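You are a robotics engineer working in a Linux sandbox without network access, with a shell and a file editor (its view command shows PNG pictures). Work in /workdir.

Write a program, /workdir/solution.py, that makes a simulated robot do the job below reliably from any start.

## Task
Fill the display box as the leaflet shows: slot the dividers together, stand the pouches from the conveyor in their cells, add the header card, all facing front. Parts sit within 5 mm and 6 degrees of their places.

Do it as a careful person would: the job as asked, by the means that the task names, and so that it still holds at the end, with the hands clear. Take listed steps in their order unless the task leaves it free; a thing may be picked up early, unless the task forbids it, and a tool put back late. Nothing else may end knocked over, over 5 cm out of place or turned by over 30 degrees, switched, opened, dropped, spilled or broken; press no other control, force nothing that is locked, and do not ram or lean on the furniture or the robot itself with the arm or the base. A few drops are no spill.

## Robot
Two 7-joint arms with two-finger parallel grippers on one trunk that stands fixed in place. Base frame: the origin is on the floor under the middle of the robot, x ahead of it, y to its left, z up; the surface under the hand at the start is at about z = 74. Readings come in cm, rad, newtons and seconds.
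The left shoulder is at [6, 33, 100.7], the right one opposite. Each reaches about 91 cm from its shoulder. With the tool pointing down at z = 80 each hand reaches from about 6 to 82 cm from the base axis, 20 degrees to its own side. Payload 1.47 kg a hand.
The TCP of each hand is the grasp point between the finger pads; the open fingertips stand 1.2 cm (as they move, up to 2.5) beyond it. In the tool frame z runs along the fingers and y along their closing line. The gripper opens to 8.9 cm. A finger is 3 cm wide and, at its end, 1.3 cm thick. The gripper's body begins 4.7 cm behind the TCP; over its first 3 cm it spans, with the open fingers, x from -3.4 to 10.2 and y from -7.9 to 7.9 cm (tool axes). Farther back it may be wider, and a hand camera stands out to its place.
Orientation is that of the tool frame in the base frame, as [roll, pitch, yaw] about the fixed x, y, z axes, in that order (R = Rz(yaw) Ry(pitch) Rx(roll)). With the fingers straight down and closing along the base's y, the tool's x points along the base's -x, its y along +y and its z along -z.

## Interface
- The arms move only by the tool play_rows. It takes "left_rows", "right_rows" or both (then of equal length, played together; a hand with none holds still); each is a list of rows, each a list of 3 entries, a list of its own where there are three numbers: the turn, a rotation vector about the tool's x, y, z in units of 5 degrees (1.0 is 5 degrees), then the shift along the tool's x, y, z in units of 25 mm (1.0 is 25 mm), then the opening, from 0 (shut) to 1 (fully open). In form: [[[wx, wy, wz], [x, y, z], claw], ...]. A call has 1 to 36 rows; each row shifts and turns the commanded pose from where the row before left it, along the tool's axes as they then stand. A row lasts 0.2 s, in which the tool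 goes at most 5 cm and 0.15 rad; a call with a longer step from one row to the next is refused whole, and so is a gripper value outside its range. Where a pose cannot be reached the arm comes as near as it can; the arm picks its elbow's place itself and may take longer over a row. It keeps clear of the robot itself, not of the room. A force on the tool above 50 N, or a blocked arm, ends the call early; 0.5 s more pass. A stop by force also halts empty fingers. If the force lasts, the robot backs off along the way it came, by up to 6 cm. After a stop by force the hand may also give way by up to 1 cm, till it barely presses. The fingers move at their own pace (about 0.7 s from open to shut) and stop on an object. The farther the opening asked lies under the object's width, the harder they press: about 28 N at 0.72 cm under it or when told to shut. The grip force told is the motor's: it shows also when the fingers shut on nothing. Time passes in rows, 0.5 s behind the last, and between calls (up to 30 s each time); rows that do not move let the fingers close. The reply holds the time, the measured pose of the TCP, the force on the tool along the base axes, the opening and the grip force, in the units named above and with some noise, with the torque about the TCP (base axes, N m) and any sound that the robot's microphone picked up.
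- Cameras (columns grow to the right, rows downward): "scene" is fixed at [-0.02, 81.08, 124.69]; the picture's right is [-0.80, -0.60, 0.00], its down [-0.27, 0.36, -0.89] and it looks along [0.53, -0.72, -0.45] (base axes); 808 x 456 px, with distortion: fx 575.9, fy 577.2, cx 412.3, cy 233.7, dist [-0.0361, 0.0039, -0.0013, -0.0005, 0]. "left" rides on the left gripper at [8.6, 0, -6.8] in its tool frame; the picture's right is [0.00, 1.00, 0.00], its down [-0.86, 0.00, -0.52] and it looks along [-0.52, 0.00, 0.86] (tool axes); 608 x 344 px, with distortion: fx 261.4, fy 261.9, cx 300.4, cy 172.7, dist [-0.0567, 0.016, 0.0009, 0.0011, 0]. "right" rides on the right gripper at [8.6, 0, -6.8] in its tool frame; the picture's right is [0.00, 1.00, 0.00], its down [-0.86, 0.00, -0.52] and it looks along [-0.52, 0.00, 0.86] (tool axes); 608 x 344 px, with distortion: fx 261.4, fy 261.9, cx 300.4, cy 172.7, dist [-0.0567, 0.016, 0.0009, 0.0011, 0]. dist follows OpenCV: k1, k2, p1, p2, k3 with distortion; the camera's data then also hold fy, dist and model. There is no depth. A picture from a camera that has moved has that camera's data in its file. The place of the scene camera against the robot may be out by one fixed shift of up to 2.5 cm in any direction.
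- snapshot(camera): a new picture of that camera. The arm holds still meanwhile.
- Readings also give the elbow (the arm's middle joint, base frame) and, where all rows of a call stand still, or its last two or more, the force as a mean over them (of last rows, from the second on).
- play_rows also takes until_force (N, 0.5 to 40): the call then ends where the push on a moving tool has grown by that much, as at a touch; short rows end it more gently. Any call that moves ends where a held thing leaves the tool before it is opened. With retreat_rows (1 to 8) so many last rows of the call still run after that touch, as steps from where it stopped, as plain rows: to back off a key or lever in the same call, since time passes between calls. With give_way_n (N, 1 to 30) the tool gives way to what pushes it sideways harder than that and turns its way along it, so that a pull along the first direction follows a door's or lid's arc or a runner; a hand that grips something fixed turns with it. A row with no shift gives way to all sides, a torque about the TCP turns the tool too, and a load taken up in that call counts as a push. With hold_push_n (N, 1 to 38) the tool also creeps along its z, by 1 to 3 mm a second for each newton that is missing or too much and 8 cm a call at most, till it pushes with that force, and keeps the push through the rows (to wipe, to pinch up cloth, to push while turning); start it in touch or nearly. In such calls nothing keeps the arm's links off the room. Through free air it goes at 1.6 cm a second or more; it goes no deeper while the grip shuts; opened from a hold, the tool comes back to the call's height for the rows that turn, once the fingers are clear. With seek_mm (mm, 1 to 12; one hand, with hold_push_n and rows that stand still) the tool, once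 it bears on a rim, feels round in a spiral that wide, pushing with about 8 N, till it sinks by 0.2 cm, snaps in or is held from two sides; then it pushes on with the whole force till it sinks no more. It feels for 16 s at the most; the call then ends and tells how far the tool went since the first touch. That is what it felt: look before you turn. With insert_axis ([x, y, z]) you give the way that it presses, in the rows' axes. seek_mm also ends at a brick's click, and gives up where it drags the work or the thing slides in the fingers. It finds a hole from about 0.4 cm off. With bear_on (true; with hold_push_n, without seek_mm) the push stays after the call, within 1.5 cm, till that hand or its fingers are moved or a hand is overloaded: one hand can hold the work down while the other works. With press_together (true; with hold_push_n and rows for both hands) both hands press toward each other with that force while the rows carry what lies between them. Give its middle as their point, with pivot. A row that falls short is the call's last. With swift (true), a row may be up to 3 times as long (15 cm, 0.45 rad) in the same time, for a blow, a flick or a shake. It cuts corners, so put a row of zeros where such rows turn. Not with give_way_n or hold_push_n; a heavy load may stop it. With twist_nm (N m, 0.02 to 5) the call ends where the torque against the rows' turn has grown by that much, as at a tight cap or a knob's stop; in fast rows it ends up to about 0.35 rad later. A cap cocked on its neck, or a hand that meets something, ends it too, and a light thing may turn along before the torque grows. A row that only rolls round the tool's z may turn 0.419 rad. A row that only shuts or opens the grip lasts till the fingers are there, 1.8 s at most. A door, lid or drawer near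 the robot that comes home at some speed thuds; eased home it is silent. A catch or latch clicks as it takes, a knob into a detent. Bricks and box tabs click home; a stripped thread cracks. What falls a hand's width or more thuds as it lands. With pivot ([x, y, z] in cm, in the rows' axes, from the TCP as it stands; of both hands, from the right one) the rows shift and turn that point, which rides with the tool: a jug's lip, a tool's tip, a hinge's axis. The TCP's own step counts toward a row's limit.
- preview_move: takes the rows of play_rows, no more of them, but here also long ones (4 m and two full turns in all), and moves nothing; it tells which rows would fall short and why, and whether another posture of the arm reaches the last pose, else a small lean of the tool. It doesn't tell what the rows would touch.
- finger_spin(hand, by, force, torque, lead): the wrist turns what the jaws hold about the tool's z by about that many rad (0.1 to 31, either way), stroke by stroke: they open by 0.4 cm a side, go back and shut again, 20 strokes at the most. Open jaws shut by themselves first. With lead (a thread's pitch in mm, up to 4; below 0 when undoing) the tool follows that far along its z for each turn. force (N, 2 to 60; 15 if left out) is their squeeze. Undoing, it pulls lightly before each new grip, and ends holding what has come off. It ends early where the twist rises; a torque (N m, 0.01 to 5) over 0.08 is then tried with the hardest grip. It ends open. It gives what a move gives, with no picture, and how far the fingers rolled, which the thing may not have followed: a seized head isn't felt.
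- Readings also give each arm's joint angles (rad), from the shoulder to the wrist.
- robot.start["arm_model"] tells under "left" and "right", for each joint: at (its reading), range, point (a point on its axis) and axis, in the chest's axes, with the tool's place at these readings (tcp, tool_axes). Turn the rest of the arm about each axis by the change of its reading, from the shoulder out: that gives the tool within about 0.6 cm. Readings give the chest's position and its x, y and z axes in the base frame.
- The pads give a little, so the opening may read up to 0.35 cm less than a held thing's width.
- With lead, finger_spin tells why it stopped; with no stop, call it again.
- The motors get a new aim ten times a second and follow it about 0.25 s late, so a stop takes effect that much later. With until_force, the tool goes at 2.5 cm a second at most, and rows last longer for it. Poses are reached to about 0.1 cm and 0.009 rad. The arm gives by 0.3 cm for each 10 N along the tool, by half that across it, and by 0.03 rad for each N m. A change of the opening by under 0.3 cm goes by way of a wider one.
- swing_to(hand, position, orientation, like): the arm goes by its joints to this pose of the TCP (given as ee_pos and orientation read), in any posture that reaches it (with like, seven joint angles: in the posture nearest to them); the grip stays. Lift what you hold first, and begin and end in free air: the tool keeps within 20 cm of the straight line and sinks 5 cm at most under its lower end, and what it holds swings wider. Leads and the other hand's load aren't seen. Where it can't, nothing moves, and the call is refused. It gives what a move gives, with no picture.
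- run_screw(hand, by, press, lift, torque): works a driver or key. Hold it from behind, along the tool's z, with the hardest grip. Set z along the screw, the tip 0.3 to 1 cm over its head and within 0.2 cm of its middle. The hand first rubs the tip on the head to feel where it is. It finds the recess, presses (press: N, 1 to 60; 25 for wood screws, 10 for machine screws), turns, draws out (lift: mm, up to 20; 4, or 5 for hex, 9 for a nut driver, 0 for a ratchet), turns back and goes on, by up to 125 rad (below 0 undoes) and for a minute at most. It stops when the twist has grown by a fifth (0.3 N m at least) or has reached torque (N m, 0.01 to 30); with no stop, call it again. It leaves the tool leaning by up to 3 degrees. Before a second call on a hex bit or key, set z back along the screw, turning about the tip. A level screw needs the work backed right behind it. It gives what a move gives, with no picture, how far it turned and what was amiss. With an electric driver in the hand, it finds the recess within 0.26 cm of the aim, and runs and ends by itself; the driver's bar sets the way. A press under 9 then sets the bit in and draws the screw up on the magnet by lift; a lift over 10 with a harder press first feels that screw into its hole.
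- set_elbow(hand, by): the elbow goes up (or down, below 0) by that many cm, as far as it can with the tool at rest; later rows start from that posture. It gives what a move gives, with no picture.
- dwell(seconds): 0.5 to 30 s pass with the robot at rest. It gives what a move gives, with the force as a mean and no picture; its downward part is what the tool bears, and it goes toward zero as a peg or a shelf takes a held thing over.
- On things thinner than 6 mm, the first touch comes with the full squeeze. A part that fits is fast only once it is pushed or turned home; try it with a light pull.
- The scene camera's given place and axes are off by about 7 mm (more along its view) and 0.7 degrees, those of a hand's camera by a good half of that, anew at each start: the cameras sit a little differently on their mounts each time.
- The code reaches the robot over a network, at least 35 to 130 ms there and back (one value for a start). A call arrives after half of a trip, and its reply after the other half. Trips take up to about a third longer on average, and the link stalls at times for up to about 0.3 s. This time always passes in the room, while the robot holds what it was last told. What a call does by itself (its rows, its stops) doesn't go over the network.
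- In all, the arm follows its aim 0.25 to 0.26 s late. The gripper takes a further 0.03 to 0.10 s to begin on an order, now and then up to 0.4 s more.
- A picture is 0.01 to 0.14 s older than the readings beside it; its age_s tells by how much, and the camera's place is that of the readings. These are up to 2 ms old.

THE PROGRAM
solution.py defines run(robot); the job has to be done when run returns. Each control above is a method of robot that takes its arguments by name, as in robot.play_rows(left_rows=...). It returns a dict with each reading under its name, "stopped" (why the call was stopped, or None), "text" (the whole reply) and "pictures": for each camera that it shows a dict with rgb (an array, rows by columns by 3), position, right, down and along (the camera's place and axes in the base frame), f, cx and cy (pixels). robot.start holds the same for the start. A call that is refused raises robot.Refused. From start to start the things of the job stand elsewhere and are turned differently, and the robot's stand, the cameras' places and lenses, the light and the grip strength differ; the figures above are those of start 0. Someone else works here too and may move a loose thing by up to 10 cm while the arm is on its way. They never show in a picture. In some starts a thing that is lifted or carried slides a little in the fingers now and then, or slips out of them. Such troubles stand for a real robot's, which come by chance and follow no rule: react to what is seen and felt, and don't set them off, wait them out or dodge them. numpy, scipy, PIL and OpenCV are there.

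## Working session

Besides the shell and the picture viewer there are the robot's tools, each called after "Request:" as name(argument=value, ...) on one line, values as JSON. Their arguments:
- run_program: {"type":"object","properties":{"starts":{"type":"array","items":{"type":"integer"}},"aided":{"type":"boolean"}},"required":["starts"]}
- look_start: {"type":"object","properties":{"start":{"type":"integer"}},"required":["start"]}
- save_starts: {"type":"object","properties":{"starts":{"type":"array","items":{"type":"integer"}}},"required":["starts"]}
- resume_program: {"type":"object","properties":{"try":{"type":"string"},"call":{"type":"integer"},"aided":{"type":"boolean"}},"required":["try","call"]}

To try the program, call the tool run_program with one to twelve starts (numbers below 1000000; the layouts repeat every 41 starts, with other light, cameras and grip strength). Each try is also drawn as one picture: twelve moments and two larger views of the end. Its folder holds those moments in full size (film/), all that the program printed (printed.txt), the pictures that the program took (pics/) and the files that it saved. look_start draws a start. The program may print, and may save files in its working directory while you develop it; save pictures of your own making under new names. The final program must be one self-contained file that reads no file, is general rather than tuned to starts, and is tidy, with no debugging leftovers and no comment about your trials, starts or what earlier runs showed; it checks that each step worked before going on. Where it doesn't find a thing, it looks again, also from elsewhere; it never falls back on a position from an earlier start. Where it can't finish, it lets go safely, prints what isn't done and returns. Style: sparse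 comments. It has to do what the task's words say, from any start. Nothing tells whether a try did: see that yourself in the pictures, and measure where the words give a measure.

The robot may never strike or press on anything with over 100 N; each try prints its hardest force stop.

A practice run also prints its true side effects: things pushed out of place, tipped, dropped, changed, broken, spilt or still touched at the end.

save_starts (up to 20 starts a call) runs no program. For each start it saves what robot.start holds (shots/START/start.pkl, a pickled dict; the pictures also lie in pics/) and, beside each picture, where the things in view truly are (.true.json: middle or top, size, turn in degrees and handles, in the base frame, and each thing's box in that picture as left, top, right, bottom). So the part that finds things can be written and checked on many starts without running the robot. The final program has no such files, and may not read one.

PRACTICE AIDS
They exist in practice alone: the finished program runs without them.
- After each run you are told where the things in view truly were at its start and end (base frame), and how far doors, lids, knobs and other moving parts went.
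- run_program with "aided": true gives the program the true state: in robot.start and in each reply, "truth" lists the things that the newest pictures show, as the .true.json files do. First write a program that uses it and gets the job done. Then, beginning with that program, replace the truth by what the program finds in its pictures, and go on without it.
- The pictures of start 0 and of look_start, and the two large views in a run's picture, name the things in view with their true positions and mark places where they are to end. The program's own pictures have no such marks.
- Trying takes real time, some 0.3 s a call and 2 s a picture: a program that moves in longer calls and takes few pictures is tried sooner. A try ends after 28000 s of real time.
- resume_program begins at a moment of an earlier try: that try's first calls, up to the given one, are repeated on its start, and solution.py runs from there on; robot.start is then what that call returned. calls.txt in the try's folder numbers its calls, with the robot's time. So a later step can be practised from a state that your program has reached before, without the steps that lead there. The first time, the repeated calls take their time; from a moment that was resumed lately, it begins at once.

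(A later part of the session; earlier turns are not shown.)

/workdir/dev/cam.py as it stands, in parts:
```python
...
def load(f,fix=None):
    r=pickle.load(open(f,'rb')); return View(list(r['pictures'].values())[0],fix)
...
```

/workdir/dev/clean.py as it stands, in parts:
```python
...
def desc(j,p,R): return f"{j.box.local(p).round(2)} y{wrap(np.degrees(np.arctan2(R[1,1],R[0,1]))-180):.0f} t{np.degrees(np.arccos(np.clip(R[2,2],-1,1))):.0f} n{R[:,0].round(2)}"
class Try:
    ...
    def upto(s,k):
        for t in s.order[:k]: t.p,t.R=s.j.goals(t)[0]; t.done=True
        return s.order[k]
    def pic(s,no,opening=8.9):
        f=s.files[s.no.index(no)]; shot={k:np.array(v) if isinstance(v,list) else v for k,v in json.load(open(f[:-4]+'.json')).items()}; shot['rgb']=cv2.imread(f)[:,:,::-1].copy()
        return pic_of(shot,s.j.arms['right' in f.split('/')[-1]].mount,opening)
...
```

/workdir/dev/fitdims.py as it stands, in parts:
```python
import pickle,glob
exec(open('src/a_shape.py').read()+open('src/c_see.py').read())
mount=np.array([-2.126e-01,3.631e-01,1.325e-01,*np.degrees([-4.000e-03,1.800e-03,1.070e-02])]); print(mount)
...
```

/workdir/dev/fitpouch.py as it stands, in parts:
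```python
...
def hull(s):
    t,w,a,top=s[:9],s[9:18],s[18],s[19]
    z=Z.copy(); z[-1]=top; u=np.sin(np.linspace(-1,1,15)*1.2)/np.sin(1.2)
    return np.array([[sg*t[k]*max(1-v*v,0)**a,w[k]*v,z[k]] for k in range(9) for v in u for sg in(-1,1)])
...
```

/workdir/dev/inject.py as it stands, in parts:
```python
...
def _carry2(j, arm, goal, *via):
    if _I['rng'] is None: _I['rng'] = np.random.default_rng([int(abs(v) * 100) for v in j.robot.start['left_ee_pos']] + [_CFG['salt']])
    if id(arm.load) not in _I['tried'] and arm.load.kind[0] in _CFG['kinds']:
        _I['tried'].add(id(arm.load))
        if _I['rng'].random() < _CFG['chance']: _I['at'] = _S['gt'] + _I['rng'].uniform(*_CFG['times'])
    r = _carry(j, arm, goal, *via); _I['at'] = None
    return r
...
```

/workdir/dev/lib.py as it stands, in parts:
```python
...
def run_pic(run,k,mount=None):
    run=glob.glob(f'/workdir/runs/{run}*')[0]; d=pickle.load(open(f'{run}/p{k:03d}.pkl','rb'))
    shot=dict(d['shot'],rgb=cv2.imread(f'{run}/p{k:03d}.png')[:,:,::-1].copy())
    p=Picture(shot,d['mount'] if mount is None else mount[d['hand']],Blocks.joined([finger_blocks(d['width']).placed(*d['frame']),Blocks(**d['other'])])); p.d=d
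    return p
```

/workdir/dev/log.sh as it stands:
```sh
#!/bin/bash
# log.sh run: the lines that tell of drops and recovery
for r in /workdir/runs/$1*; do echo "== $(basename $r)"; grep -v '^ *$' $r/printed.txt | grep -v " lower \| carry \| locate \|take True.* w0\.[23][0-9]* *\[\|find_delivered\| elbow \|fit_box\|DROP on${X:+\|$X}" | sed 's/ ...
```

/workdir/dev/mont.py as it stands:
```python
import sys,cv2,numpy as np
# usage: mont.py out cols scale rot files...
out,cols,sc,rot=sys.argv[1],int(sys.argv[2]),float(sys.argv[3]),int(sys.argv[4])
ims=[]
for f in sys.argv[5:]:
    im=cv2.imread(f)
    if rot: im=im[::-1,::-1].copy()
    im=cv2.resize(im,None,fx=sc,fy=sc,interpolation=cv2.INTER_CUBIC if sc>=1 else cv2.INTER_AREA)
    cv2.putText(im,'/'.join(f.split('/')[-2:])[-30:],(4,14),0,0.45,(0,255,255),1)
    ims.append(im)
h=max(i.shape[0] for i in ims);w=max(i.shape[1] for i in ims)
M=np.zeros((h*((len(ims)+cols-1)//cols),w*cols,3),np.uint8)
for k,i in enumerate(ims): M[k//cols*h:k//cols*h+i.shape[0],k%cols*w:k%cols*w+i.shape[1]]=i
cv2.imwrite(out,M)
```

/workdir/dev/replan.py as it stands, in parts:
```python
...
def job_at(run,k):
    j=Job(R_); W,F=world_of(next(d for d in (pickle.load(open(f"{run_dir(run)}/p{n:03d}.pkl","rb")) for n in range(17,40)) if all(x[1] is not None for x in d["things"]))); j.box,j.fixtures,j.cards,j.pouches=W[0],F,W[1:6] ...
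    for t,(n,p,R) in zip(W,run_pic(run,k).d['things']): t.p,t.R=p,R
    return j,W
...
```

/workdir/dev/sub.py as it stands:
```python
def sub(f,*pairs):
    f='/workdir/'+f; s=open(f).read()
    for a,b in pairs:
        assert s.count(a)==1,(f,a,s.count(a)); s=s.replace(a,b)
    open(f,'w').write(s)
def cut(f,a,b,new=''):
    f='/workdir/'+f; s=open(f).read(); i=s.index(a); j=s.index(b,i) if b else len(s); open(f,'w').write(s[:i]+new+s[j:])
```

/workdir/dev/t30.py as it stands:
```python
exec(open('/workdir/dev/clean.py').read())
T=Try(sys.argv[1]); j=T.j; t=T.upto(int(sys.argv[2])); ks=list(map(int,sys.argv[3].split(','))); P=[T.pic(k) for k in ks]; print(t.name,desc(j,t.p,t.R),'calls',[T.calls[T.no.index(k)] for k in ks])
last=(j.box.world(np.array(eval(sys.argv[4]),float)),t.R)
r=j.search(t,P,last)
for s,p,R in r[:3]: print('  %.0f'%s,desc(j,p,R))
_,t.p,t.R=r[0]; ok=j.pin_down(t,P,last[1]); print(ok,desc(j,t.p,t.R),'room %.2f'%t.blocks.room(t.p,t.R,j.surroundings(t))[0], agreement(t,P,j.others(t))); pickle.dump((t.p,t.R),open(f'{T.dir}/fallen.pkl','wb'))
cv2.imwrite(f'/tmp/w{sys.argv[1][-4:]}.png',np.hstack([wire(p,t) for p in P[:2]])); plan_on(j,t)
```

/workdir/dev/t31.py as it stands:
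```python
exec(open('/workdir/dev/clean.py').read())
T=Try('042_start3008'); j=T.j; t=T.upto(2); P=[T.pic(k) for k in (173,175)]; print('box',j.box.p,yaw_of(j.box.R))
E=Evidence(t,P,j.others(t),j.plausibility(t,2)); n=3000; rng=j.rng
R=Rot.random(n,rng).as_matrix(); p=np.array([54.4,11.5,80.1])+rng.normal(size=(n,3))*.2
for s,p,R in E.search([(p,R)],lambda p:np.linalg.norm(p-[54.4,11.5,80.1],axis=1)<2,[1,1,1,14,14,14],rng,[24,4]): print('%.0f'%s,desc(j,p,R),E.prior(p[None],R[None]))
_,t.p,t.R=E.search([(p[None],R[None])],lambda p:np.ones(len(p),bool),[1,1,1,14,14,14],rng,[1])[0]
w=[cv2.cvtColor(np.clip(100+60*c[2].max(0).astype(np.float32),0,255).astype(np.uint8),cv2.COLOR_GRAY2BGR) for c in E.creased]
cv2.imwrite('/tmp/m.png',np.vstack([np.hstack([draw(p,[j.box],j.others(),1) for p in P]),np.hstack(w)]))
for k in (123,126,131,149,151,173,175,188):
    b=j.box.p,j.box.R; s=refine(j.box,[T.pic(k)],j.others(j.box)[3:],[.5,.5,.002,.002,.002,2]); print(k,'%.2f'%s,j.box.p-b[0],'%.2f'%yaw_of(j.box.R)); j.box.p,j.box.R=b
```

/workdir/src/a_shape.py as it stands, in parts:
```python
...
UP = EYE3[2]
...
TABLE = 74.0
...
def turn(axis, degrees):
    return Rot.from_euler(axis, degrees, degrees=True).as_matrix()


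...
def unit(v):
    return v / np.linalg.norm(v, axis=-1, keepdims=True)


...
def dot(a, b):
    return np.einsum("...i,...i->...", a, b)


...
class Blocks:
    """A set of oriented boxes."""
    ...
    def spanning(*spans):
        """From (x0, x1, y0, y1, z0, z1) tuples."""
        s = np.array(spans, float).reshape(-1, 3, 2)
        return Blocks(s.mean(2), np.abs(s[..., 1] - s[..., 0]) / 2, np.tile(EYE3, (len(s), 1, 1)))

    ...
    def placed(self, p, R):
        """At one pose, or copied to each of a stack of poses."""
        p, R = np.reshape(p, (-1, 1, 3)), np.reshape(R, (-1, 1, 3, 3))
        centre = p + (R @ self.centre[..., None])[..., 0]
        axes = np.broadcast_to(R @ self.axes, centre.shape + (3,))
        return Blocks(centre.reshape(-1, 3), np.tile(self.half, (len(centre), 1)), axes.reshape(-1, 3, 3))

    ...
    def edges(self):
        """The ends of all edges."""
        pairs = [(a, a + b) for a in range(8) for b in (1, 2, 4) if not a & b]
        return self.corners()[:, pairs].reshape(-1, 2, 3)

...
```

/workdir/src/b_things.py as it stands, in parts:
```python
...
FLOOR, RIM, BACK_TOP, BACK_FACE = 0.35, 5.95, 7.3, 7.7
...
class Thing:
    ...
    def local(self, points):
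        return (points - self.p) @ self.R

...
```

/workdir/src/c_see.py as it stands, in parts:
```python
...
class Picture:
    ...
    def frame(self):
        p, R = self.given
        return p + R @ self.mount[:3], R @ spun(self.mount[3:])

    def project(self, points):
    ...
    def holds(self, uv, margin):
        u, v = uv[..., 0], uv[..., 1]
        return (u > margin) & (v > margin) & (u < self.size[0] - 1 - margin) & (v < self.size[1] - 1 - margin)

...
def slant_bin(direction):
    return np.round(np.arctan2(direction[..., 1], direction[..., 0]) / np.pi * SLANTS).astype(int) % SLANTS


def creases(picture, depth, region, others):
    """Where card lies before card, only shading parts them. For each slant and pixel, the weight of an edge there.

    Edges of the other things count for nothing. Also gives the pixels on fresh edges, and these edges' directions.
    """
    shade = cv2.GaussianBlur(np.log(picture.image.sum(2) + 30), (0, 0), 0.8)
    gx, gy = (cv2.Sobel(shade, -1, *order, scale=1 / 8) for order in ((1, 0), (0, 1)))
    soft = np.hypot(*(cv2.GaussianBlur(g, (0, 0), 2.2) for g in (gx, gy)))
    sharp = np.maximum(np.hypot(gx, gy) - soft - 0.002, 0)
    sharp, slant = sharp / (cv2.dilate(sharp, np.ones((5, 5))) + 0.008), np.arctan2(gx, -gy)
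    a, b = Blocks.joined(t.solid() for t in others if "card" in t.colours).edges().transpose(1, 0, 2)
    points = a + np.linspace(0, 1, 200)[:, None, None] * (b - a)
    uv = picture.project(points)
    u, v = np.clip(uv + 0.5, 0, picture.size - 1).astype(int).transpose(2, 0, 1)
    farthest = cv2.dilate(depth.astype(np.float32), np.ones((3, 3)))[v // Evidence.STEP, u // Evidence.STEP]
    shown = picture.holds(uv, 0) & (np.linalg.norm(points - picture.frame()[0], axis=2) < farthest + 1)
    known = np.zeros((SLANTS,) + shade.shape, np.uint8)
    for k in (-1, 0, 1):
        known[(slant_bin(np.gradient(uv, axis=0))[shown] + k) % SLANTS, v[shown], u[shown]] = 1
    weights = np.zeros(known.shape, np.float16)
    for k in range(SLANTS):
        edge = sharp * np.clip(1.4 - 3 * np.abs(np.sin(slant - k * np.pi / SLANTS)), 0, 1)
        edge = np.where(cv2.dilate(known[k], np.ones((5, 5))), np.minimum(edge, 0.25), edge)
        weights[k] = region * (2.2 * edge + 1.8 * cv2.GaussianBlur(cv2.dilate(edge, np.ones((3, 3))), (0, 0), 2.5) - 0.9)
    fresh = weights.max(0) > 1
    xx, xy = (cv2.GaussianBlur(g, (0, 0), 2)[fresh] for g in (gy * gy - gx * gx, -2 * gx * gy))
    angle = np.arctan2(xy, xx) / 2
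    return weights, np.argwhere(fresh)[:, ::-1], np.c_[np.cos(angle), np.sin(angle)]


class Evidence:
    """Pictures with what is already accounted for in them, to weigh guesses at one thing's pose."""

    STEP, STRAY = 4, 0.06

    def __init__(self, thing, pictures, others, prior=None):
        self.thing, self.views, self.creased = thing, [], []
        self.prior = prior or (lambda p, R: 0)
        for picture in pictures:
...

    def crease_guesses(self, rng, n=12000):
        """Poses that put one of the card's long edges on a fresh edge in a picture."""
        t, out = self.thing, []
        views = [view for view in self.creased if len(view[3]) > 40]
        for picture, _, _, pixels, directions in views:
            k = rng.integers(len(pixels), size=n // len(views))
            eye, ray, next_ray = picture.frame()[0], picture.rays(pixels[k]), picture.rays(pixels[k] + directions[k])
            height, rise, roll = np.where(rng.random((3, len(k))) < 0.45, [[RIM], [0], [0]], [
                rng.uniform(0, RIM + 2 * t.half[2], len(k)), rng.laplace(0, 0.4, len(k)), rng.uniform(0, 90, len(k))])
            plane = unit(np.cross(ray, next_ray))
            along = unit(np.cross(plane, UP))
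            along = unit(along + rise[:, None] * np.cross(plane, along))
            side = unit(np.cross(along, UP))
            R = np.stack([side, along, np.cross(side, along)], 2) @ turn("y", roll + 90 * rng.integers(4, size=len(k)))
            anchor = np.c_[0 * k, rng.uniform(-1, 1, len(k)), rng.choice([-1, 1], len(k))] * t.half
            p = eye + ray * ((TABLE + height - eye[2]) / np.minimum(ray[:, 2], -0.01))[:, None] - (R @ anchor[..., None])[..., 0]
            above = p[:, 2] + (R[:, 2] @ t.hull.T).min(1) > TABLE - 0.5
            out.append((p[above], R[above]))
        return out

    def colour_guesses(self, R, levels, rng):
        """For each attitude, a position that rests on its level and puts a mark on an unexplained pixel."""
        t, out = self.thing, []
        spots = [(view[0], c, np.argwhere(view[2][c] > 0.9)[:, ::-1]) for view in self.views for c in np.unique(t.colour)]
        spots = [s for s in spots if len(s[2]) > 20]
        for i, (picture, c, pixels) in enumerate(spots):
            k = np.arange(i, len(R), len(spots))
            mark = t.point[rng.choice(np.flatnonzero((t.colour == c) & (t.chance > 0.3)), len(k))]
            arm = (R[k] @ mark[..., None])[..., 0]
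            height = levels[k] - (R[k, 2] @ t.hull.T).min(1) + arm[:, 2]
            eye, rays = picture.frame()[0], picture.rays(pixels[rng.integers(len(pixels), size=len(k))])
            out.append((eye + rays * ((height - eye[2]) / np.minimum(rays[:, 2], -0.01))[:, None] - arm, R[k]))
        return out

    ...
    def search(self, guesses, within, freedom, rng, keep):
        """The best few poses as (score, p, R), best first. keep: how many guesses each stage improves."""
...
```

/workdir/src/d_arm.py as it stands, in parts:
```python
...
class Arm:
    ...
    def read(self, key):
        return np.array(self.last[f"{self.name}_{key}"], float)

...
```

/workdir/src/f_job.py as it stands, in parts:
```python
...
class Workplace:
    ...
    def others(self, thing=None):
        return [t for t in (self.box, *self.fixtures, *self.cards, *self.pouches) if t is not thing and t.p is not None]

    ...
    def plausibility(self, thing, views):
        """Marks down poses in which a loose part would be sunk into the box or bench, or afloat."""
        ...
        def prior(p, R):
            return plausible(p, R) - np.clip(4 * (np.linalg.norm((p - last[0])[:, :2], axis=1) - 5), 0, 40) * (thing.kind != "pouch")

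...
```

Request:
run_program(starts=[2200,2201], aided=true)

```text
start 2200: the program ran to its end; ended at 353 s after 159 calls; force stops 0; side effects: none; picture: runs/048_start2200/film.png
truly, at the start (base frame, cm): long divider strip middle [36.5, 30.5, 77.5], turned -90.0 degrees; short divider strip middle [39.0, -27.0, 77.6], turned -90.0 degrees; long divider strip middle [42.0, 30.5, 77.5], turned -90.0 degrees; short divider strip middle [45.0, -27.0, 77.6], turned -90.0 degrees; header card middle [47.9, 30.5, 83.8], turned -90.0 degrees; mini pouch middle [60.1, 39.6, 85.5], turned -96.0 degrees; mini pouch middle [61.4, 30.1, 85.5], turned -11.0 degrees; mini pouch middle [61.3, 17.9, 85.5], turned 38.0 degrees; mini pouch middle [59.4, 7.9, 85.5], turned -92.0 degrees; mini pouch middle [59.1, -2.7, 85.5], turned -86.0 degrees; mini pouch middle [60.6, -11.7, 85.5], turned -98.0 degrees; mini pouch middle [60.0, -21.5, 85.5], turned -90.0 degrees; mini pouch middle [60.1, -33.5, 85.5], turned -84.0 degrees; mini pouch middle [61.5, -47.1, 85.5], turned -139.0 degrees; display box middle [42.4, 0.0, 77.7], turned -90.0 degrees; display leaflet middle [82.4, -5.0, 96.3], turned -90.0 degrees
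truly, at the end (base frame, cm): long divider strip middle [44.6, -0.1, 77.1], turned -90.0 degrees; short divider strip middle [42.2, 3.8, 77.1], turned 0.0 degrees; long divider strip middle [39.9, -0.1, 77.1], turned -90.0 degrees; short divider strip middle [42.2, -4.1, 77.2], turned 180.0 degrees; header card middle [47.9, 30.5, 83.8], turned -90.0 degrees; mini pouch middle [60.1, 39.6, 85.5], turned -96.0 degrees; mini pouch middle [61.4, 30.1, 85.5], turned -11.0 degrees; mini pouch middle [61.3, 17.9, 85.5], turned 38.0 degrees; mini pouch middle [59.4, 7.9, 85.5], turned -92.0 degrees; mini pouch middle [59.1, -2.7, 85.5], turned -86.0 degrees; mini pouch middle [60.6, -11.7, 85.5], turned -98.0 degrees; mini pouch middle [60.0, -21.5, 85.5], turned -90.0 degrees; mini pouch middle [60.1, -33.5, 85.5], turned -84.0 degrees; mini pouch middle [61.5, -47.1, 85.5], turned -139.0 degrees

start 2201: the program ran to its end; ended at 355 s after 151 calls; force stops 0; side effects: none; picture: runs/048_start2201/film.png
truly, at the start (base frame, cm): long divider strip middle [46.5, 40.5, 77.5], turned -90.0 degrees; short divider strip middle [49.0, -17.0, 77.6], turned -90.0 degrees; long divider strip middle [52.0, 40.5, 77.5], turned -90.0 degrees; short divider strip middle [55.0, -17.0, 77.6], turned -90.0 degrees; header card middle [57.9, 40.5, 83.8], turned -90.0 degrees; mini pouch middle [69.5, 50.9, 85.5], turned 118.0 degrees; mini pouch middle [68.2, 38.5, 85.5], turned -121.0 degrees; mini pouch middle [69.6, 29.0, 85.5], turned -86.0 degrees; mini pouch middle [70.2, 19.6, 85.5], turned -88.0 degrees; mini pouch middle [70.6, 9.2, 85.5], turned -88.0 degrees; mini pouch middle [68.7, -0.1, 85.5], turned 12.0 degrees; mini pouch middle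 [69.5, -10.9, 85.5], turned -96.0 degrees; mini pouch middle [70.8, -25.3, 85.5], turned -57.0 degrees; mini pouch middle [68.6, -33.4, 85.5], turned -20.0 degrees; display box middle [52.4, 10.0, 77.7], turned -90.0 degrees
truly, at the end (base frame, cm): long divider strip middle [54.4, 10.1, 77.1], turned -90.0 degrees; short divider strip middle [52.1, 14.0, 77.2], turned -180.0 degrees; long divider strip middle [49.7, 10.0, 77.1], turned -90.0 degrees; short divider strip middle [52.1, 6.1, 77.2], turned -179.0 degrees; header card middle [57.9, 40.5, 83.8], turned -90.0 degrees; mini pouch middle [69.5, 50.9, 85.5], turned 118.0 degrees; mini pouch middle [68.2, 38.5, 85.5], turned -121.0 degrees; mini pouch middle [69.6, 29.0, 85.5], turned -86.0 degrees; mini pouch middle [70.2, 19.6, 85.5], turned -88.0 degrees; mini pouch middle [70.6, 9.2, 85.5], turned -88.0 degrees; mini pouch middle [68.7, -0.1, 85.5], turned 12.0 degrees; mini pouch middle [69.5, -10.9, 85.5], turned -96.0 degrees; mini pouch middle [70.8, -25.3, 85.5], turned -57.0 degrees; mini pouch middle [68.6, -33.4, 85.5], turned -20.0 degrees; nut pouch middle [28.7, -92.5, 92.8], turned -87.0 degrees
```

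```bash
cd /workdir && X="FITTED long" N=30 dev/log.sh 048
```

```text
== 048_start2200
p27 has_lost SLIP short divider after 6.4 s, moved [2.67 16.01 7.26]
p29 search 87 [-0.4 -9.1 6.7] t44 | 42 [3.4 -14.3 7.7] t49 TRUE ['[-0.4 -9.1 6.9] y-90 T46']
p31 search 211 [-0.4 -9.2 6.8] t45 | 87 [5. -14.9 6.2] t134 TRUE ['[-0.4 -9.1 6.9] y-90 T46']
p31 climb crease score 215 views 4
p31 pin_down True short [-0.4 -9.2 6.8] y-90 t46 ERR [0.04 -0.06 -0.14] dy-0 T46
p33 FITTED short [0. 4. 3.1] y0 t0 ERR [-0.1 0.15 0. ] dy0 T0
p36 has_lost SLIP short divider after 9.1 s, moved [-2.9 23.25 6.57]
p36 FITTED short [-0. -4. 3.1] y-180 t0 ERR [-0.12 0.11 -0.1 ] dy0 T3
Not in place: header card, teal pouch, teal pouch, teal pouch, yellow pouch, yellow pouch, yellow pouch, red pouch, red pouch, red pouch
p36 END cpu 87
== 048_start2201
p27 has_lost SLIP short divider after 6.4 s, moved [2.98 15.95 7.27]
p29 search 13 [3.2 -2.9 5.7] t13 | 12 [2.9 -7. 8.5] t1 TRUE ['[-0.3 -4.5 7.1] y-164 T90']
p31 search 108 [-0.3 -4.5 7.1] t89 | 17 [7.5 -1.1 2.5] t3 TRUE ['[-0.3 -4.5 7.1] y-164 T90']
p31 climb crease score 119 views 4
p31 pin_down True short [-0.3 -4.5 7.1] y-86 t89 ERR [0. -0.01 -0.01] dy78 T90
p33 FITTED short [-0. 4. 3.1] y-180 t0 ERR [-0.05 0.05 0. ] dy0 T0
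p36 has_lost SLIP short divider after 9.5 s, moved [-3.01 23.2 6.59]
p36 FITTED short [-0. -3.9 3.1] y-180 t0 ERR [-0. -0.08 -0.1 ] dy-1 T1
Not in place: header card, teal pouch, teal pouch, teal pouch, yellow pouch, yellow pouch, yellow pouch, red pouch, red pouch, red pouch
p36 END cpu 85
```

```bash
cd /workdir && sed -i "s/\[int(abs(v) \* 100) for v in j.robot.start\['left_ee_pos'\]\]/[int(j.robot.start['pictures']['scene']['rgb'].sum())]/" dev/inject.py && grep -c "scene" dev/inject.py; python3 dev/t31.py 2>&1 | head -5; ls runs/042_start3008/pics | tail -32 | grep png | tr '\n' ' '
```

```text
1
box [52.07 10.   74.  ] -0.0783306278405279
82 [2.43 1.44 5.97] y154 t77 n[-0.79 -0.01  0.61] [-0.]
-0 [2.67 0.1  7.39] y91 t9 n[-0.99 -0.02 -0.15] [-0.]
-1 [3.22 2.24 6.76] y93 t12 n[-0.98 -0.06 -0.18] [-0.]
123 0.88 [ 0.19  0.07 -0.  ] -0.37
178_left.png 180_left.png 183_left.png 185_left.png 188_left.png 190_left.png 192_left.png 194_left.png 199_right.png 201_right.png 204_left.png 206_left.png 209_right.png 212_right.png 215_right.png 219_left.png 
```

View /tmp/m.png

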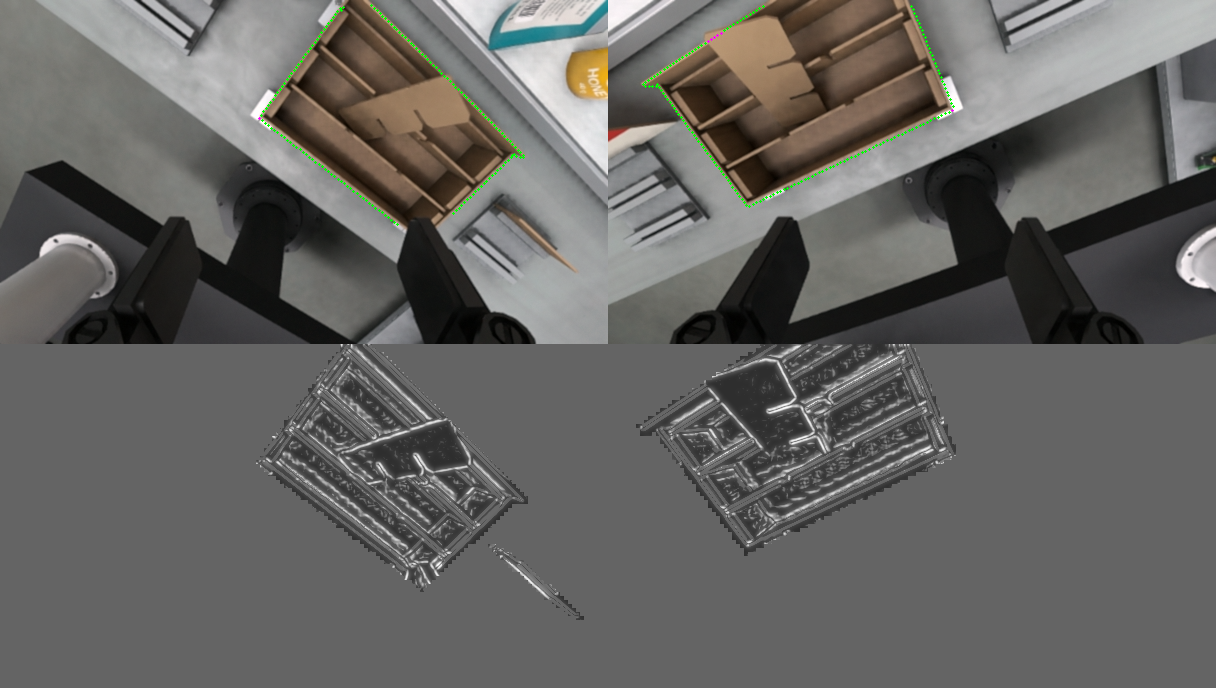

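```bash
cd /workdir && grep -l "cases.pkl" dev/*.py; for f in $(grep -l "cases.pkl" dev/*.py); do echo "# $f"; cat $f | cut -c1-260; done; ls -la dev/cases.pkl
```

```text
dev/mkcases.py
dev/t19.py
# dev/mkcases.py
# lists the first searches after drops in the saved runs
__name__='m'; exec(open('/workdir/dev/t16.py').read())
import re
cases=[]
for d in sorted(glob.glob('/workdir/runs/0[12]*')):
    run=os.path.basename(d)
    if not os.path.exists(d+'/p020.pkl'): continue
    L=open(d+'/printed.txt').read().split('\n'); fresh=False
    for l in L:
        if 'SLIP' in l: fresh=True; slip=l
        m=re.search(r' p(\d+) search',l)
        if m and fresh:
            fresh=False; k=int(m.group(1))
            try: ds=[pickle.load(open(f'{d}/p{n:03d}.pkl','rb')) for n in (k-2,k-1,k,k+1,k+2)]
            except Exception: continue
            idx=[i for i,x in enumerate(ds[2]['things']) if x[1] is None]
            if len(idx)!=1 or ds[1]['things'][idx[0]][1] is not None: continue
            idx=idx[0]; name=ds[2]['things'][idx][0]; key=name.split()[0] if 'pouch' not in name else 'mini pouch'
            tr=[u for dd in ds[1:] for u in dd['truth'] or [] if key in u['name'] and not any(i!=idx and x[1] is not None and np.linalg.norm(x[1]-u['centre'])<1 for i,x in enumerate(ds[2]['things']))]
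            if not tr or len({tuple(np.round(u['centre'])) for u in tr})>2: continue
            u=tr[0]; box=ds[2]['things'][0]
            cases.append(dict(run=run,k=k,idx=idx,name=name,centre=np.array(u['centre']),yaw=u['yaw'],tilt=u['tilt'],local=(np.array(u['centre'])-box[1])@box[2]))
pickle.dump(cases,open('/workdir/dev/cases.pkl','wb'))
import collections; print(collections.Counter(c['name'].split()[-1] if 'pouch' in c['name'] else c['name'] for c in cases))
# dev/t19.py
# t19.py part parts [filter]: search and pin_down on the saved drops
import sys; A=sys.argv[1:]
__name__='m'; exec(open('/workdir/dev/t16.py').read())
cases=pickle.load(open('/workdir/dev/cases.pkl','rb')); good=0; n=0
for i,c in list(enumerate(cases))[int(A[0])::int(A[1])]:
    if len(A)>2 and str(i) not in A[2].split(','): continue
    try: j,W=job_at(c['run'],c['k'])
    except Exception as e: continue
    if abs(j.box.R[2,2]-1)>1e-4: continue
    t=W[c['idx']]; P=[run_pic(c['run'],c['k']+d) for d in (-1,0)]; C=[run_pic(c['run'],c['k']+d) for d in (1,2)]
    rng=np.random.default_rng(i); last=(c['centre']+[*rng.normal(0,2,2),6],turn('z',c['yaw']+90+rng.normal(0,25)))
    def err(p,R): 
        tl=np.degrees(np.arccos(np.clip(R[2,2],-1,1))); return np.linalg.norm(p-c['centre']), min(abs(tl-c['tilt']),abs(180-tl-c['tilt']) if 'divider' in c['name'] else 999)
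    t0=time.time(); r=j.search(t,P,last); s=f"{i} {c['run'][:3]}/{c['run'][9:]} {c['name'][:6]} {c['local'].round(0)} T{c['tilt']}"
    n+=1; ok=False
    if r:
        s+=' scan %.0f e%.1f/%.0f'%(r[0][0],*err(*r[0][1:]))
        r2=j.search(t,C+P,r[0][1:]) if err(*r[0][1:])[0]>.8 or True else r
        _,t.p,t.R=(r2+r)[0]; s+=' close %.0f e%.1f/%.0f'%(_,*err(t.p,t.R))
        ok=j.pin_down(t,C+P,last[1]); e=err(t.p,t.R); s+=' pin %s e%.2f/%.0f'%(ok,*e)
        ok=ok and e[0]<.5 and e[1]<7; first=err(*r[0][1:])[0]<1.5
    good+=ok
    if not ok or not first or len(A)>2: print(s,'%.0fs'%(time.time()-t0),flush=True)
print('good',good,'of',n)
-rw-r--r-- 1 agent agent 12065 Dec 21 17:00 dev/cases.pkl
```

```bash
cd /workdir && sed -i "s#runs/0\[12\]\*#runs/0[1234]*#" dev/mkcases.py && python3 dev/mkcases.py && cat > dev/t32.py <<'EOF'
# t32.py part parts: the first search for dividers that fell in or near the box
import sys; A=sys.argv[1:]
__name__='m'; exec(open('/workdir/dev/t16.py').read()); exec(open('/workdir/dev/clean.py').read().split('\n',2)[2])
if len(A)>2: exec(open(A[2]).read())
cases=[c for c in pickle.load(open('/workdir/dev/cases.pkl','rb')) if 'divider' in c['name'] and abs(c['local'][1])<16 and abs(c['local'][0])<9]
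cases=[dict(clean='042_start3008',pics=(173,175),centre=np.array([54.5,11.44,79.97]),tilt=77,yaw=0,local=np.array([2.4,1.4,6]),name='short')]*2+cases
good=n=0; tt=0
for i,c in list(enumerate(cases))[int(A[0])::int(A[1])]:
    if 'clean' in c: T=Try(c['clean']); j=T.j; t=T.upto(2); P=[T.pic(k) for k in c['pics']]
    else:
        j,W=job_at(c['run'],c['k'])
        if abs(j.box.R[2,2]-1)>1e-4: continue
        t=W[c['idx']]; P=[run_pic(c['run'],c['k']+d) for d in (-1,0)]
    j.rng=rng=np.random.default_rng(i); last=(c['centre']+[*rng.normal(0,2,2),6],turn('z',c['yaw']+90+rng.normal(0,25)))
    t0=time.time(); r=j.search(t,P,last); tt+=time.time()-t0; n+=1; e=np.linalg.norm(r[0][1]-c['centre']); good+=e<1.2
    if e>=1.2: print(i,c.get('run','')[:3],c['name'][:5],c['local'].round(0),'T',c['tilt'],'best %.0f e%.1f'%(r[0][0],e),flush=True)
print('good',good,'of',n,'%.1fs each'%(tt/n))
EOF
(python3 dev/t32.py 0 2 > /tmp/a0 2>&1 & python3 dev/t32.py 1 2 > /tmp/a1 2>&1; wait); cat /tmp/a0 /tmp/a1
```

```text
Counter({'short divider': 56, 'pouch': 48, 'long divider': 17, 'header card': 8})
0  short [2. 1. 6.] T 77 best 48 e8.6
10 023 short [-1. -1.  3.] T 0 best 103 e1.8
18 026 short [-1. -4.  3.] T 16 best 24 e5.6
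24 026 short [-1. -9.  7.] T 42 best 18 e1.6
34 048 short [-0. -5.  7.] T 90 best 27 e3.9
good 13 of 18 17.9s each
1  short [2. 1. 6.] T 77 best 37 e8.0
5 021 short [-0. -2.  3.] T 0 best 109 e1.4
7 023 short [-1.  2.  7.] T 17 best 55 e3.6
9 023 short [ -1. -13.   4.] T 4 best 27 e11.2
11 023 short [-1. -6.  9.] T 1 best 61 e4.8
17 026 short [  1. -16.   4.] T 103 best 229 e27.7
25 026 long  [-1.  2.  4.] T 90 best 20 e4.8
good 10 of 17 16.7s each
```

```bash
cd /workdir && python3 - <<'EOF'
exec(open('/workdir/dev/sub.py').read())
s=open('src/c_see.py').read()
a=s.index('    fresh = weights.max(0) > 1'); b=s.index('class Evidence:')
s=s[:a]+'''    lines = cv2.createLineSegmentDetector(0, 0.8, 0.6, 1).detect(np.uint8(np.clip(150 * (shade - 4.7), 0, 255)))[0]
    ends = np.zeros((0, 2, 2)) if lines is None else lines.reshape(-1, 2, 2).astype(float)
    span = ends[:, 1] - ends[:, 0]
    u, v = np.clip(ends[:, 0] + np.linspace(0.1, 0.9, 12)[:, None, None] * span + 0.5, 0, picture.size - 1).astype(int).T
    merit = weights[slant_bin(span)[:, None], v, u].mean(1, float) * (np.linalg.norm(span, axis=1) - 4)
    merit *= np.sqrt(np.hypot(gx, gy)[v, u].mean(1))
    fresh = (merit > 1) & region[v, u].any(1)
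    return weights, ends[fresh], merit[fresh] ** 1.5 / np.sum(merit[fresh] ** 1.5)


'''+s[b:]
a=s.index('    def crease_guesses'); b=s.index('    def colour_guesses')
s=s[:a]+'''    def crease_guesses(self, rng, n=12000):
        """Poses that put one of the card's long edges on a fresh edge in a picture; if it can be, on one in another picture too."""
        def drawn(picture, _, __, ends, odds):
            rays = picture.rays(ends)[rng.choice(len(ends), m, p=odds)]
            return picture.frame()[0], unit(rays.sum(1)), unit(np.cross(rays[:, 0], rays[:, 1])), np.linalg.norm(rays[:, 0] - rays[:, 1], axis=1)

        t, out = self.thing, []
        views = [view for view in self.creased if len(view[3])]
        for first, second in itertools.product(views, repeat=2):
            m = n * (len(views) - 1 or 1) // len(views) ** 2 // 2 if first is second else 3 * n // len(views) ** 2
            (eye, ray, plane, size), (other_eye, other_ray, other_plane, _) = drawn(*first), drawn(*second)
            if first is second:
                height, rise = np.where(rng.random((2, m)) < 0.45, [[RIM], [0]], [rng.uniform(0, RIM + 2 * t.half[2], m), rng.laplace(0, 0.4, m)])
                along, far = unit(np.cross(plane, UP)), (TABLE + height - eye[2]) / np.minimum(ray[:, 2], -0.01)
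                along, valid = unit(along + rise[:, None] * np.cross(plane, along)), True
            else:
                along, far = unit(np.cross(plane, other_plane)), other_plane @ (other_eye - eye) / dot(other_plane, ray)
                valid = np.linalg.norm(np.cross(eye + ray * far[:, None] - other_eye, other_ray), axis=1) < 0.7 * t.half[1]
            side, roll = unit(np.cross(along, UP)), rng.uniform(0, 90, m) * (rng.random(m) < 0.7) + 90 * rng.integers(4, size=m)
            R = np.stack([side, along, np.cross(side, along)], 2) @ turn("y", roll)
            play = np.maximum(t.half[1] - size * far / 2 / np.linalg.norm(np.cross(along, ray), axis=1), 0.5)
            anchor = np.c_[np.zeros(m), play * rng.uniform(-1.2, 1.2, m).clip(-1, 1), t.half[2] * rng.choice([-1, 1], m)]
            p = eye + ray * far[:, None] - (R @ anchor[..., None])[..., 0]
            valid &= np.abs(p[:, 2] + (R[:, 2] @ t.hull.T).min(1) - TABLE - 4) < 4.5
            out.append((p[valid], R[valid]))
        return out

'''+s[b:]
s=s.replace("Also gives the pixels on fresh edges, and these edges' directions.","Also gives the ends of fresh straight edges, and the odds for each.")
open('src/c_see.py','w').write(s)
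EOF
(python3 dev/t32.py 0 2 > /tmp/a0 2>&1 & python3 dev/t32.py 1 2 > /tmp/a1 2>&1; wait); cat /tmp/a0 /tmp/a1
```

```text
24 026 short [-1. -9.  7.] T 42 best 35 e5.7
34 048 short [-0. -5.  7.] T 90 best 31 e3.9
good 16 of 18 13.3s each
9 023 short [ -1. -13.   4.] T 4 best 27 e13.6
13 023 short [ -1. -13.   4.] T 8 best 3 e13.7
17 026 short [  1. -16.   4.] T 103 best 240 e27.5
27 029 long  [-2.  8.  7.] T 21 best 101 e9.3
good 13 of 17 13.2s each
```

```bash
cd /workdir && cat > dev/t33.py <<'EOF'
import sys; A=sys.argv[1:]
__name__='m'; exec(open('/workdir/dev/t16.py').read()); exec(open('/workdir/dev/clean.py').read().split('\n',2)[2])
cases=[0,0]+[c for c in pickle.load(open('/workdir/dev/cases.pkl','rb')) if 'divider' in c['name'] and abs(c['local'][1])<16 and abs(c['local'][0])<9]
rows=[]
for i in map(int,A[0].split(',')):
    c=cases[i]; j,W=job_at(c['run'],c['k']); t=W[c['idx']]; P=[run_pic(c['run'],c['k']+d) for d in (-1,0)]; rng=j.rng; n=3000
    E=Evidence(t,P,j.others(t),j.plausibility(t,2))
    r=E.search([(c['centre']+rng.normal(size=(n,3))*.1,Rot.random(n,rng).as_matrix())],lambda p:np.linalg.norm(p-c['centre'],axis=1)<.8,[.3,.3,.3,14,14,14],rng,[12,3])
    s,t.p,t.R=r[0]; print(i,c['run'],'true %.0f'%s,desc(j,t.p,t.R),c['tilt'],E.prior(t.p[None],t.R[None]),[len(v[3]) for v in E.creased])
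    row=[]
    for p,cr in zip(P,E.creased):
        im=np.clip(p.image[:,:,::-1],0,255).astype(np.uint8).copy(); w=cv2.cvtColor(np.clip(100+60*cr[2].max(0).astype(np.float32),0,255).astype(np.uint8),cv2.COLOR_GRAY2BGR)
        for e,o in zip(cr[3],cr[4]): cv2.line(w,*[tuple(map(int,q.round())) for q in e],(0,0,255) if o>.04 else (255,120,0),1)
        u=np.clip(p.project(c['centre']).astype(int),[130,90],[608-130,344-90]); row+=[x[u[1]-90:u[1]+90,u[0]-130:u[0]+130] for x in (im,w)]
    rows.append(np.hstack(row))
cv2.imwrite('/tmp/m.png',np.vstack(rows))
EOF
python3 dev/t33.py 24,34,27,9,13
```

```text
24 026_start36 true 23 [-0.91 -8.82  6.65] y-92 t43 n[1.   0.01 0.04] 42 [-0.] [15, 38]
34 048_start2201 true 35 [-0.35 -4.58  7.29] y177 t90 n[1.   0.02 0.01] 90 [-0.] [33, 19]
27 029_start5 true 113 [-1.61  8.8   7.25] y-91 t162 n[-1.    0.02 -0.01] 21 [-0.] [18, 31]
9 023_start28 true 23 [ -1.16 -13.05   3.77] y1 t3 n[-0.01  1.   -0.05] 4 [-0.] [20, 31]
13 023_start31 true 22 [ -0.95 -13.19   3.82] y-179 t8 n[ 0.02 -0.99  0.13] 8 [-0.] [23, 19]
```

View /tmp/m.png

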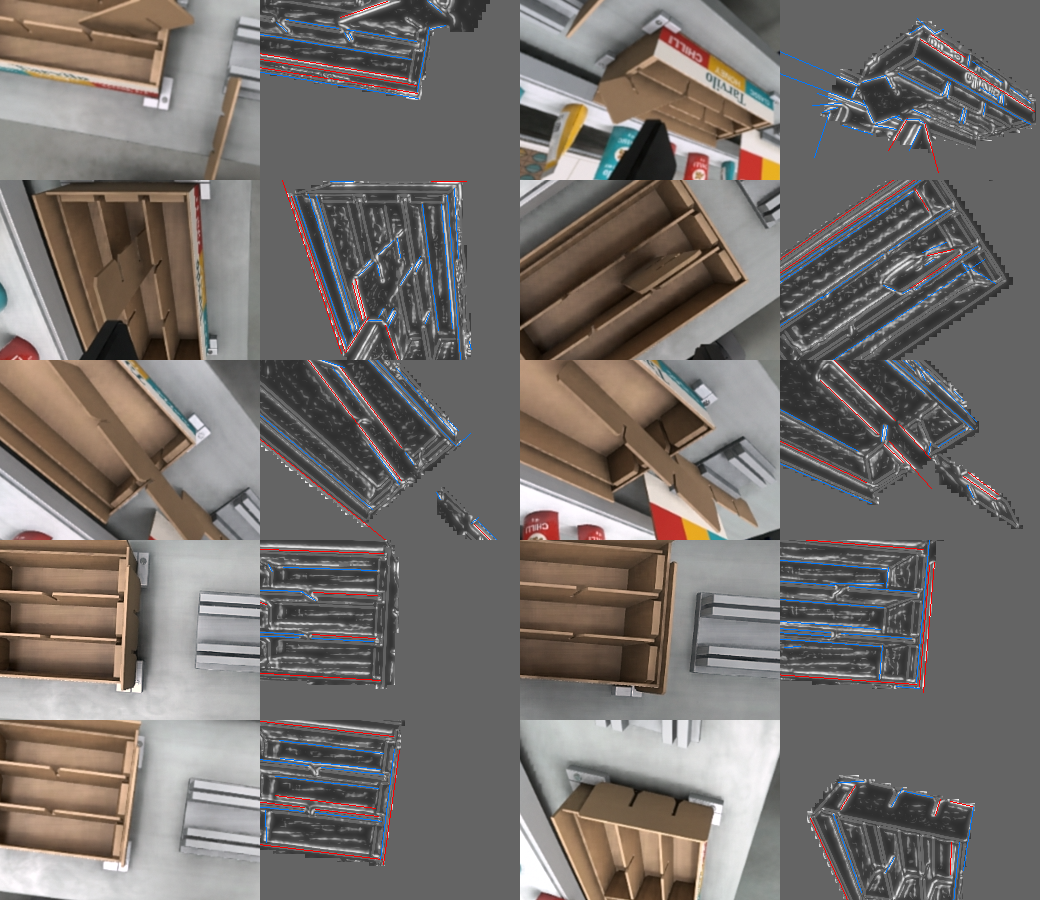

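```bash
cd /workdir && python3 - <<'EOF'
exec(open('/workdir/dev/sub.py').read())
sub('src/c_see.py',
('''    merit = weights[slant_bin(span)[:, None], v, u].mean(1, float) * (np.linalg.norm(span, axis=1) - 4)
    merit *= np.sqrt(np.hypot(gx, gy)[v, u].mean(1))
    fresh = (merit > 1) & region[v, u].any(1)
    return weights, ends[fresh], merit[fresh] ** 1.5 / np.sum(merit[fresh] ** 1.5)
''','''    merit = (weights[slant_bin(span)[:, None], v, u].mean(1, float) - 0.6) * np.clip(np.linalg.norm(span, axis=1) - 5, 0, 50)
    merit *= np.hypot(gx, gy)[v, u].mean(1).clip(0, 0.08)
    fresh = merit > 0.08
    return weights, ends[fresh], merit[fresh] / merit[fresh].sum()
'''))
EOF
(python3 dev/t32.py 0 2 > /tmp/a0 2>&1 & python3 dev/t32.py 1 2 > /tmp/a1 2>&1; wait); cat /tmp/a0 /tmp/a1; sed -n '118,175p' runs/042_start3007/calls.txt | cut -c1-110 | awk '{$2="";print}' | cut -c1-90 | grep -n "snapshot\|stop" | head -30; ls runs/042_start3007/pics | grep png | tail -22 | tr '\n' ' '
```

```text
18 026 short [-1. -4.  3.] T 16 best 22 e5.5
24 026 short [-1. -9.  7.] T 42 best 38 e3.3
34 048 short [-0. -5.  7.] T 90 best 30 e4.0
good 15 of 18 7.7s each
13 023 short [ -1. -13.   4.] T 8 best -3 e13.4
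17 026 short [  1. -16.   4.] T 103 best 240 e27.5
25 026 long  [-1.  2.  4.] T 90 best 18 e2.9
27 029 long  [-2.  8.  7.] T 21 best 96 e9.3
good 13 of 17 6.7s each
1:118  s snapshot
3:120  s snapshot
12:129  s snapshot
14:131  s snapshot
16:133  s snapshot
18:135  s snapshot
20:137  s snapshot
26:143  s snapshot
28:145  s snapshot
30:147  s snapshot
32:149  s snapshot
34:151  s snapshot
36:153  s snapshot
38:155  s snapshot
40:157  s snapshot
42:159  s snapshot
44:161  s snapshot
109_left.png 112_left.png 117_right.png 123_right.png 140_right.png 143_right.png 145_right.png 155_right.png 157_right.png 160_right.png 162_right.png 165_right.png 171_right.png 174_right.png 176_right.png 178_right.png 181_right.png 183_right.png 186_right.png 188_right.png 190_right.png 192_right.png 
```

```bash
cd /workdir && sed -n '137,143p' runs/042_start3007/calls.txt | cut -c1-200; python3 dev/t30.py 042_start3007 3 171,174,165 "[-0.45,-13.4,3.9]"; python3 dev/mont.py /tmp/m.png 2 0.9 0 runs/042_start3007/pics/{162,165,171,174}_right.png
```

```text
137 336.1 s snapshot
138 338.9 s play_rows
139 340.4 s play_rows
140 341.4 s play_rows
141 342.8 s play_rows
142 351.2 s play_rows
143 351.3 s snapshot
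short divider [  2.98 -26.93   3.55] y-90 t0 n[1. 0. 0.] calls [143, 145, 137]
  16 [  0.28 -11.32   0.12] y-1 t103 n[-0.   -0.22 -0.97]
  3 [  3.33 -10.29  -0.12] y-168 t89 n[-0.   -0.02 -1.  ]
  2 [ 0.97 -7.08  0.18] y86 t90 n[ 0.   -0.03 -1.  ]
False [  0.52 -11.32   0.11] y-0 t76 n[0.   0.24 0.97] room -0.92 (np.float64(2899.72396352711), np.float64(0.9444499535790238))
  plan None
  grasps [0, 0]
```

View /tmp/m.png

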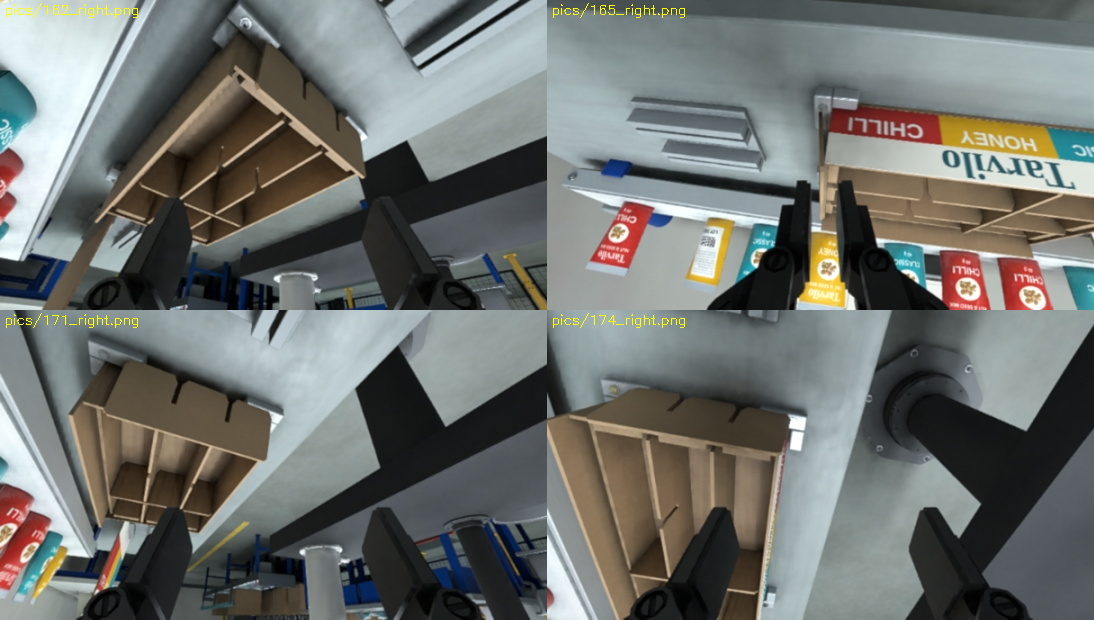

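```bash
cd /workdir && ls runs/042_start3010/pics | grep png | sort -n | tail -14 | tr '\n' ' '; f=($(ls runs/042_start3010/pics/*t.png | sort -t/ -k4 -n | tail -4)); python3 dev/mont.py /tmp/m.png 2 0.9 0 ${f[@]}; grep -n "leaflet" -A0 shots/3010/pics/000_scene.true.json | head -2; python3 -c "
import json
for s in (0,3010):
  for t in json.load(open(f'/workdir/shots/{s}/pics/000_scene.true.json'))['things']:
    if 'leaf' in t['name'] or 'box' in t['name']: print(t)"
```

```text
333_right.png 338_right.png 348_right.png 350_right.png 352_right.png 354_right.png 356_right.png 359_right.png 361_right.png 363_right.png 366_right.png 368_right.png 370_right.png 373_right.png {'name': 'display box', 'centre': [37.4, 5.0, 77.7], 'size': [25.6, 15.2, 7.5], 'yaw': -90.0, 'tilt': 0, 'foot_top_z': [74.0, 81.5], 'box': [429, 209, 585, 332]}
{'name': 'display leaflet', 'centre': [77.4, 0.0, 96.3], 'size': [42.0, 19.3, 26.5], 'yaw': -90.0, 'tilt': 0, 'foot_top_z': [83.0, 109.5], 'box': [234, 27, 447, 223]}
{'name': 'display box', 'centre': [47.4, -5.0, 77.7], 'size': [25.6, 15.2, 7.5], 'yaw': -90.0, 'tilt': 0, 'foot_top_z': [74.0, 81.5], 'box': [353, 246, 487, 352]}
```

View /tmp/m.png

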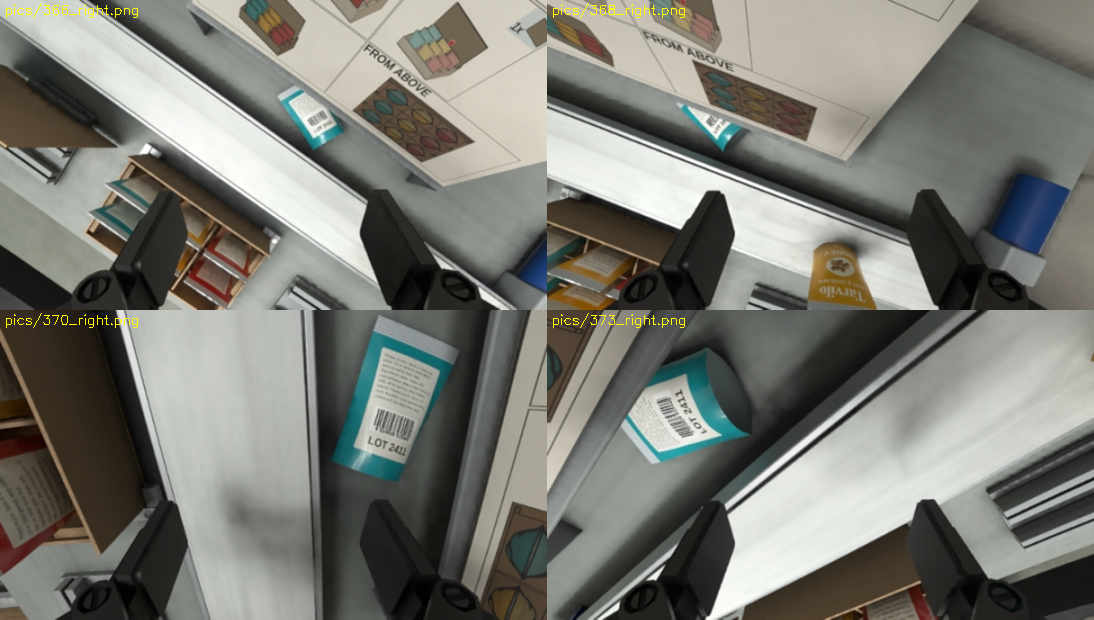

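```bash
cd /workdir && cat > /tmp/t.py <<'EOF'
exec(open('/workdir/dev/clean.py').read())
T=Try('042_start3010'); j=T.j; ims=[]
ledge=Blocks.spanning((29.9,31.8,-26,16,8,9.2)); legs=Blocks.spanning(*[(33,35,y-.6,y+.6,0,11) for y in (-22,12)])
for k in (366,368,370,373):
    P=T.pic(k); im=np.clip(P.image[:,:,::-1]*1.2,0,255).astype(np.uint8).copy()
    for B,c in ((ledge,(0,255,0)),(legs,(0,0,255))):
        for a,b in B.placed(j.box.p,j.box.R).edges():
            for u in P.project(a+np.linspace(0,1,int(np.linalg.norm(b-a)*2)+3)[:,None]*(b-a)):
                if P.holds(u,1): im[int(u[1]+.5),int(u[0]+.5)]=c; im[int(u[1]+.5),int(u[0]+.5)+1]=c
    ims.append(im); print(k,j.box.local(P.frame()[0]))
cv2.imwrite('/tmp/m.png',np.vstack([np.hstack(ims[:2]),np.hstack(ims[2:])]))
EOF
python3 /tmp/t.py
```

```text
366 [22.11 -3.05 40.87]
368 [ 32.96 -21.69  36.85]
370 [20.65 -2.94 19.61]
373 [ 27.15 -18.4   17.81]
```

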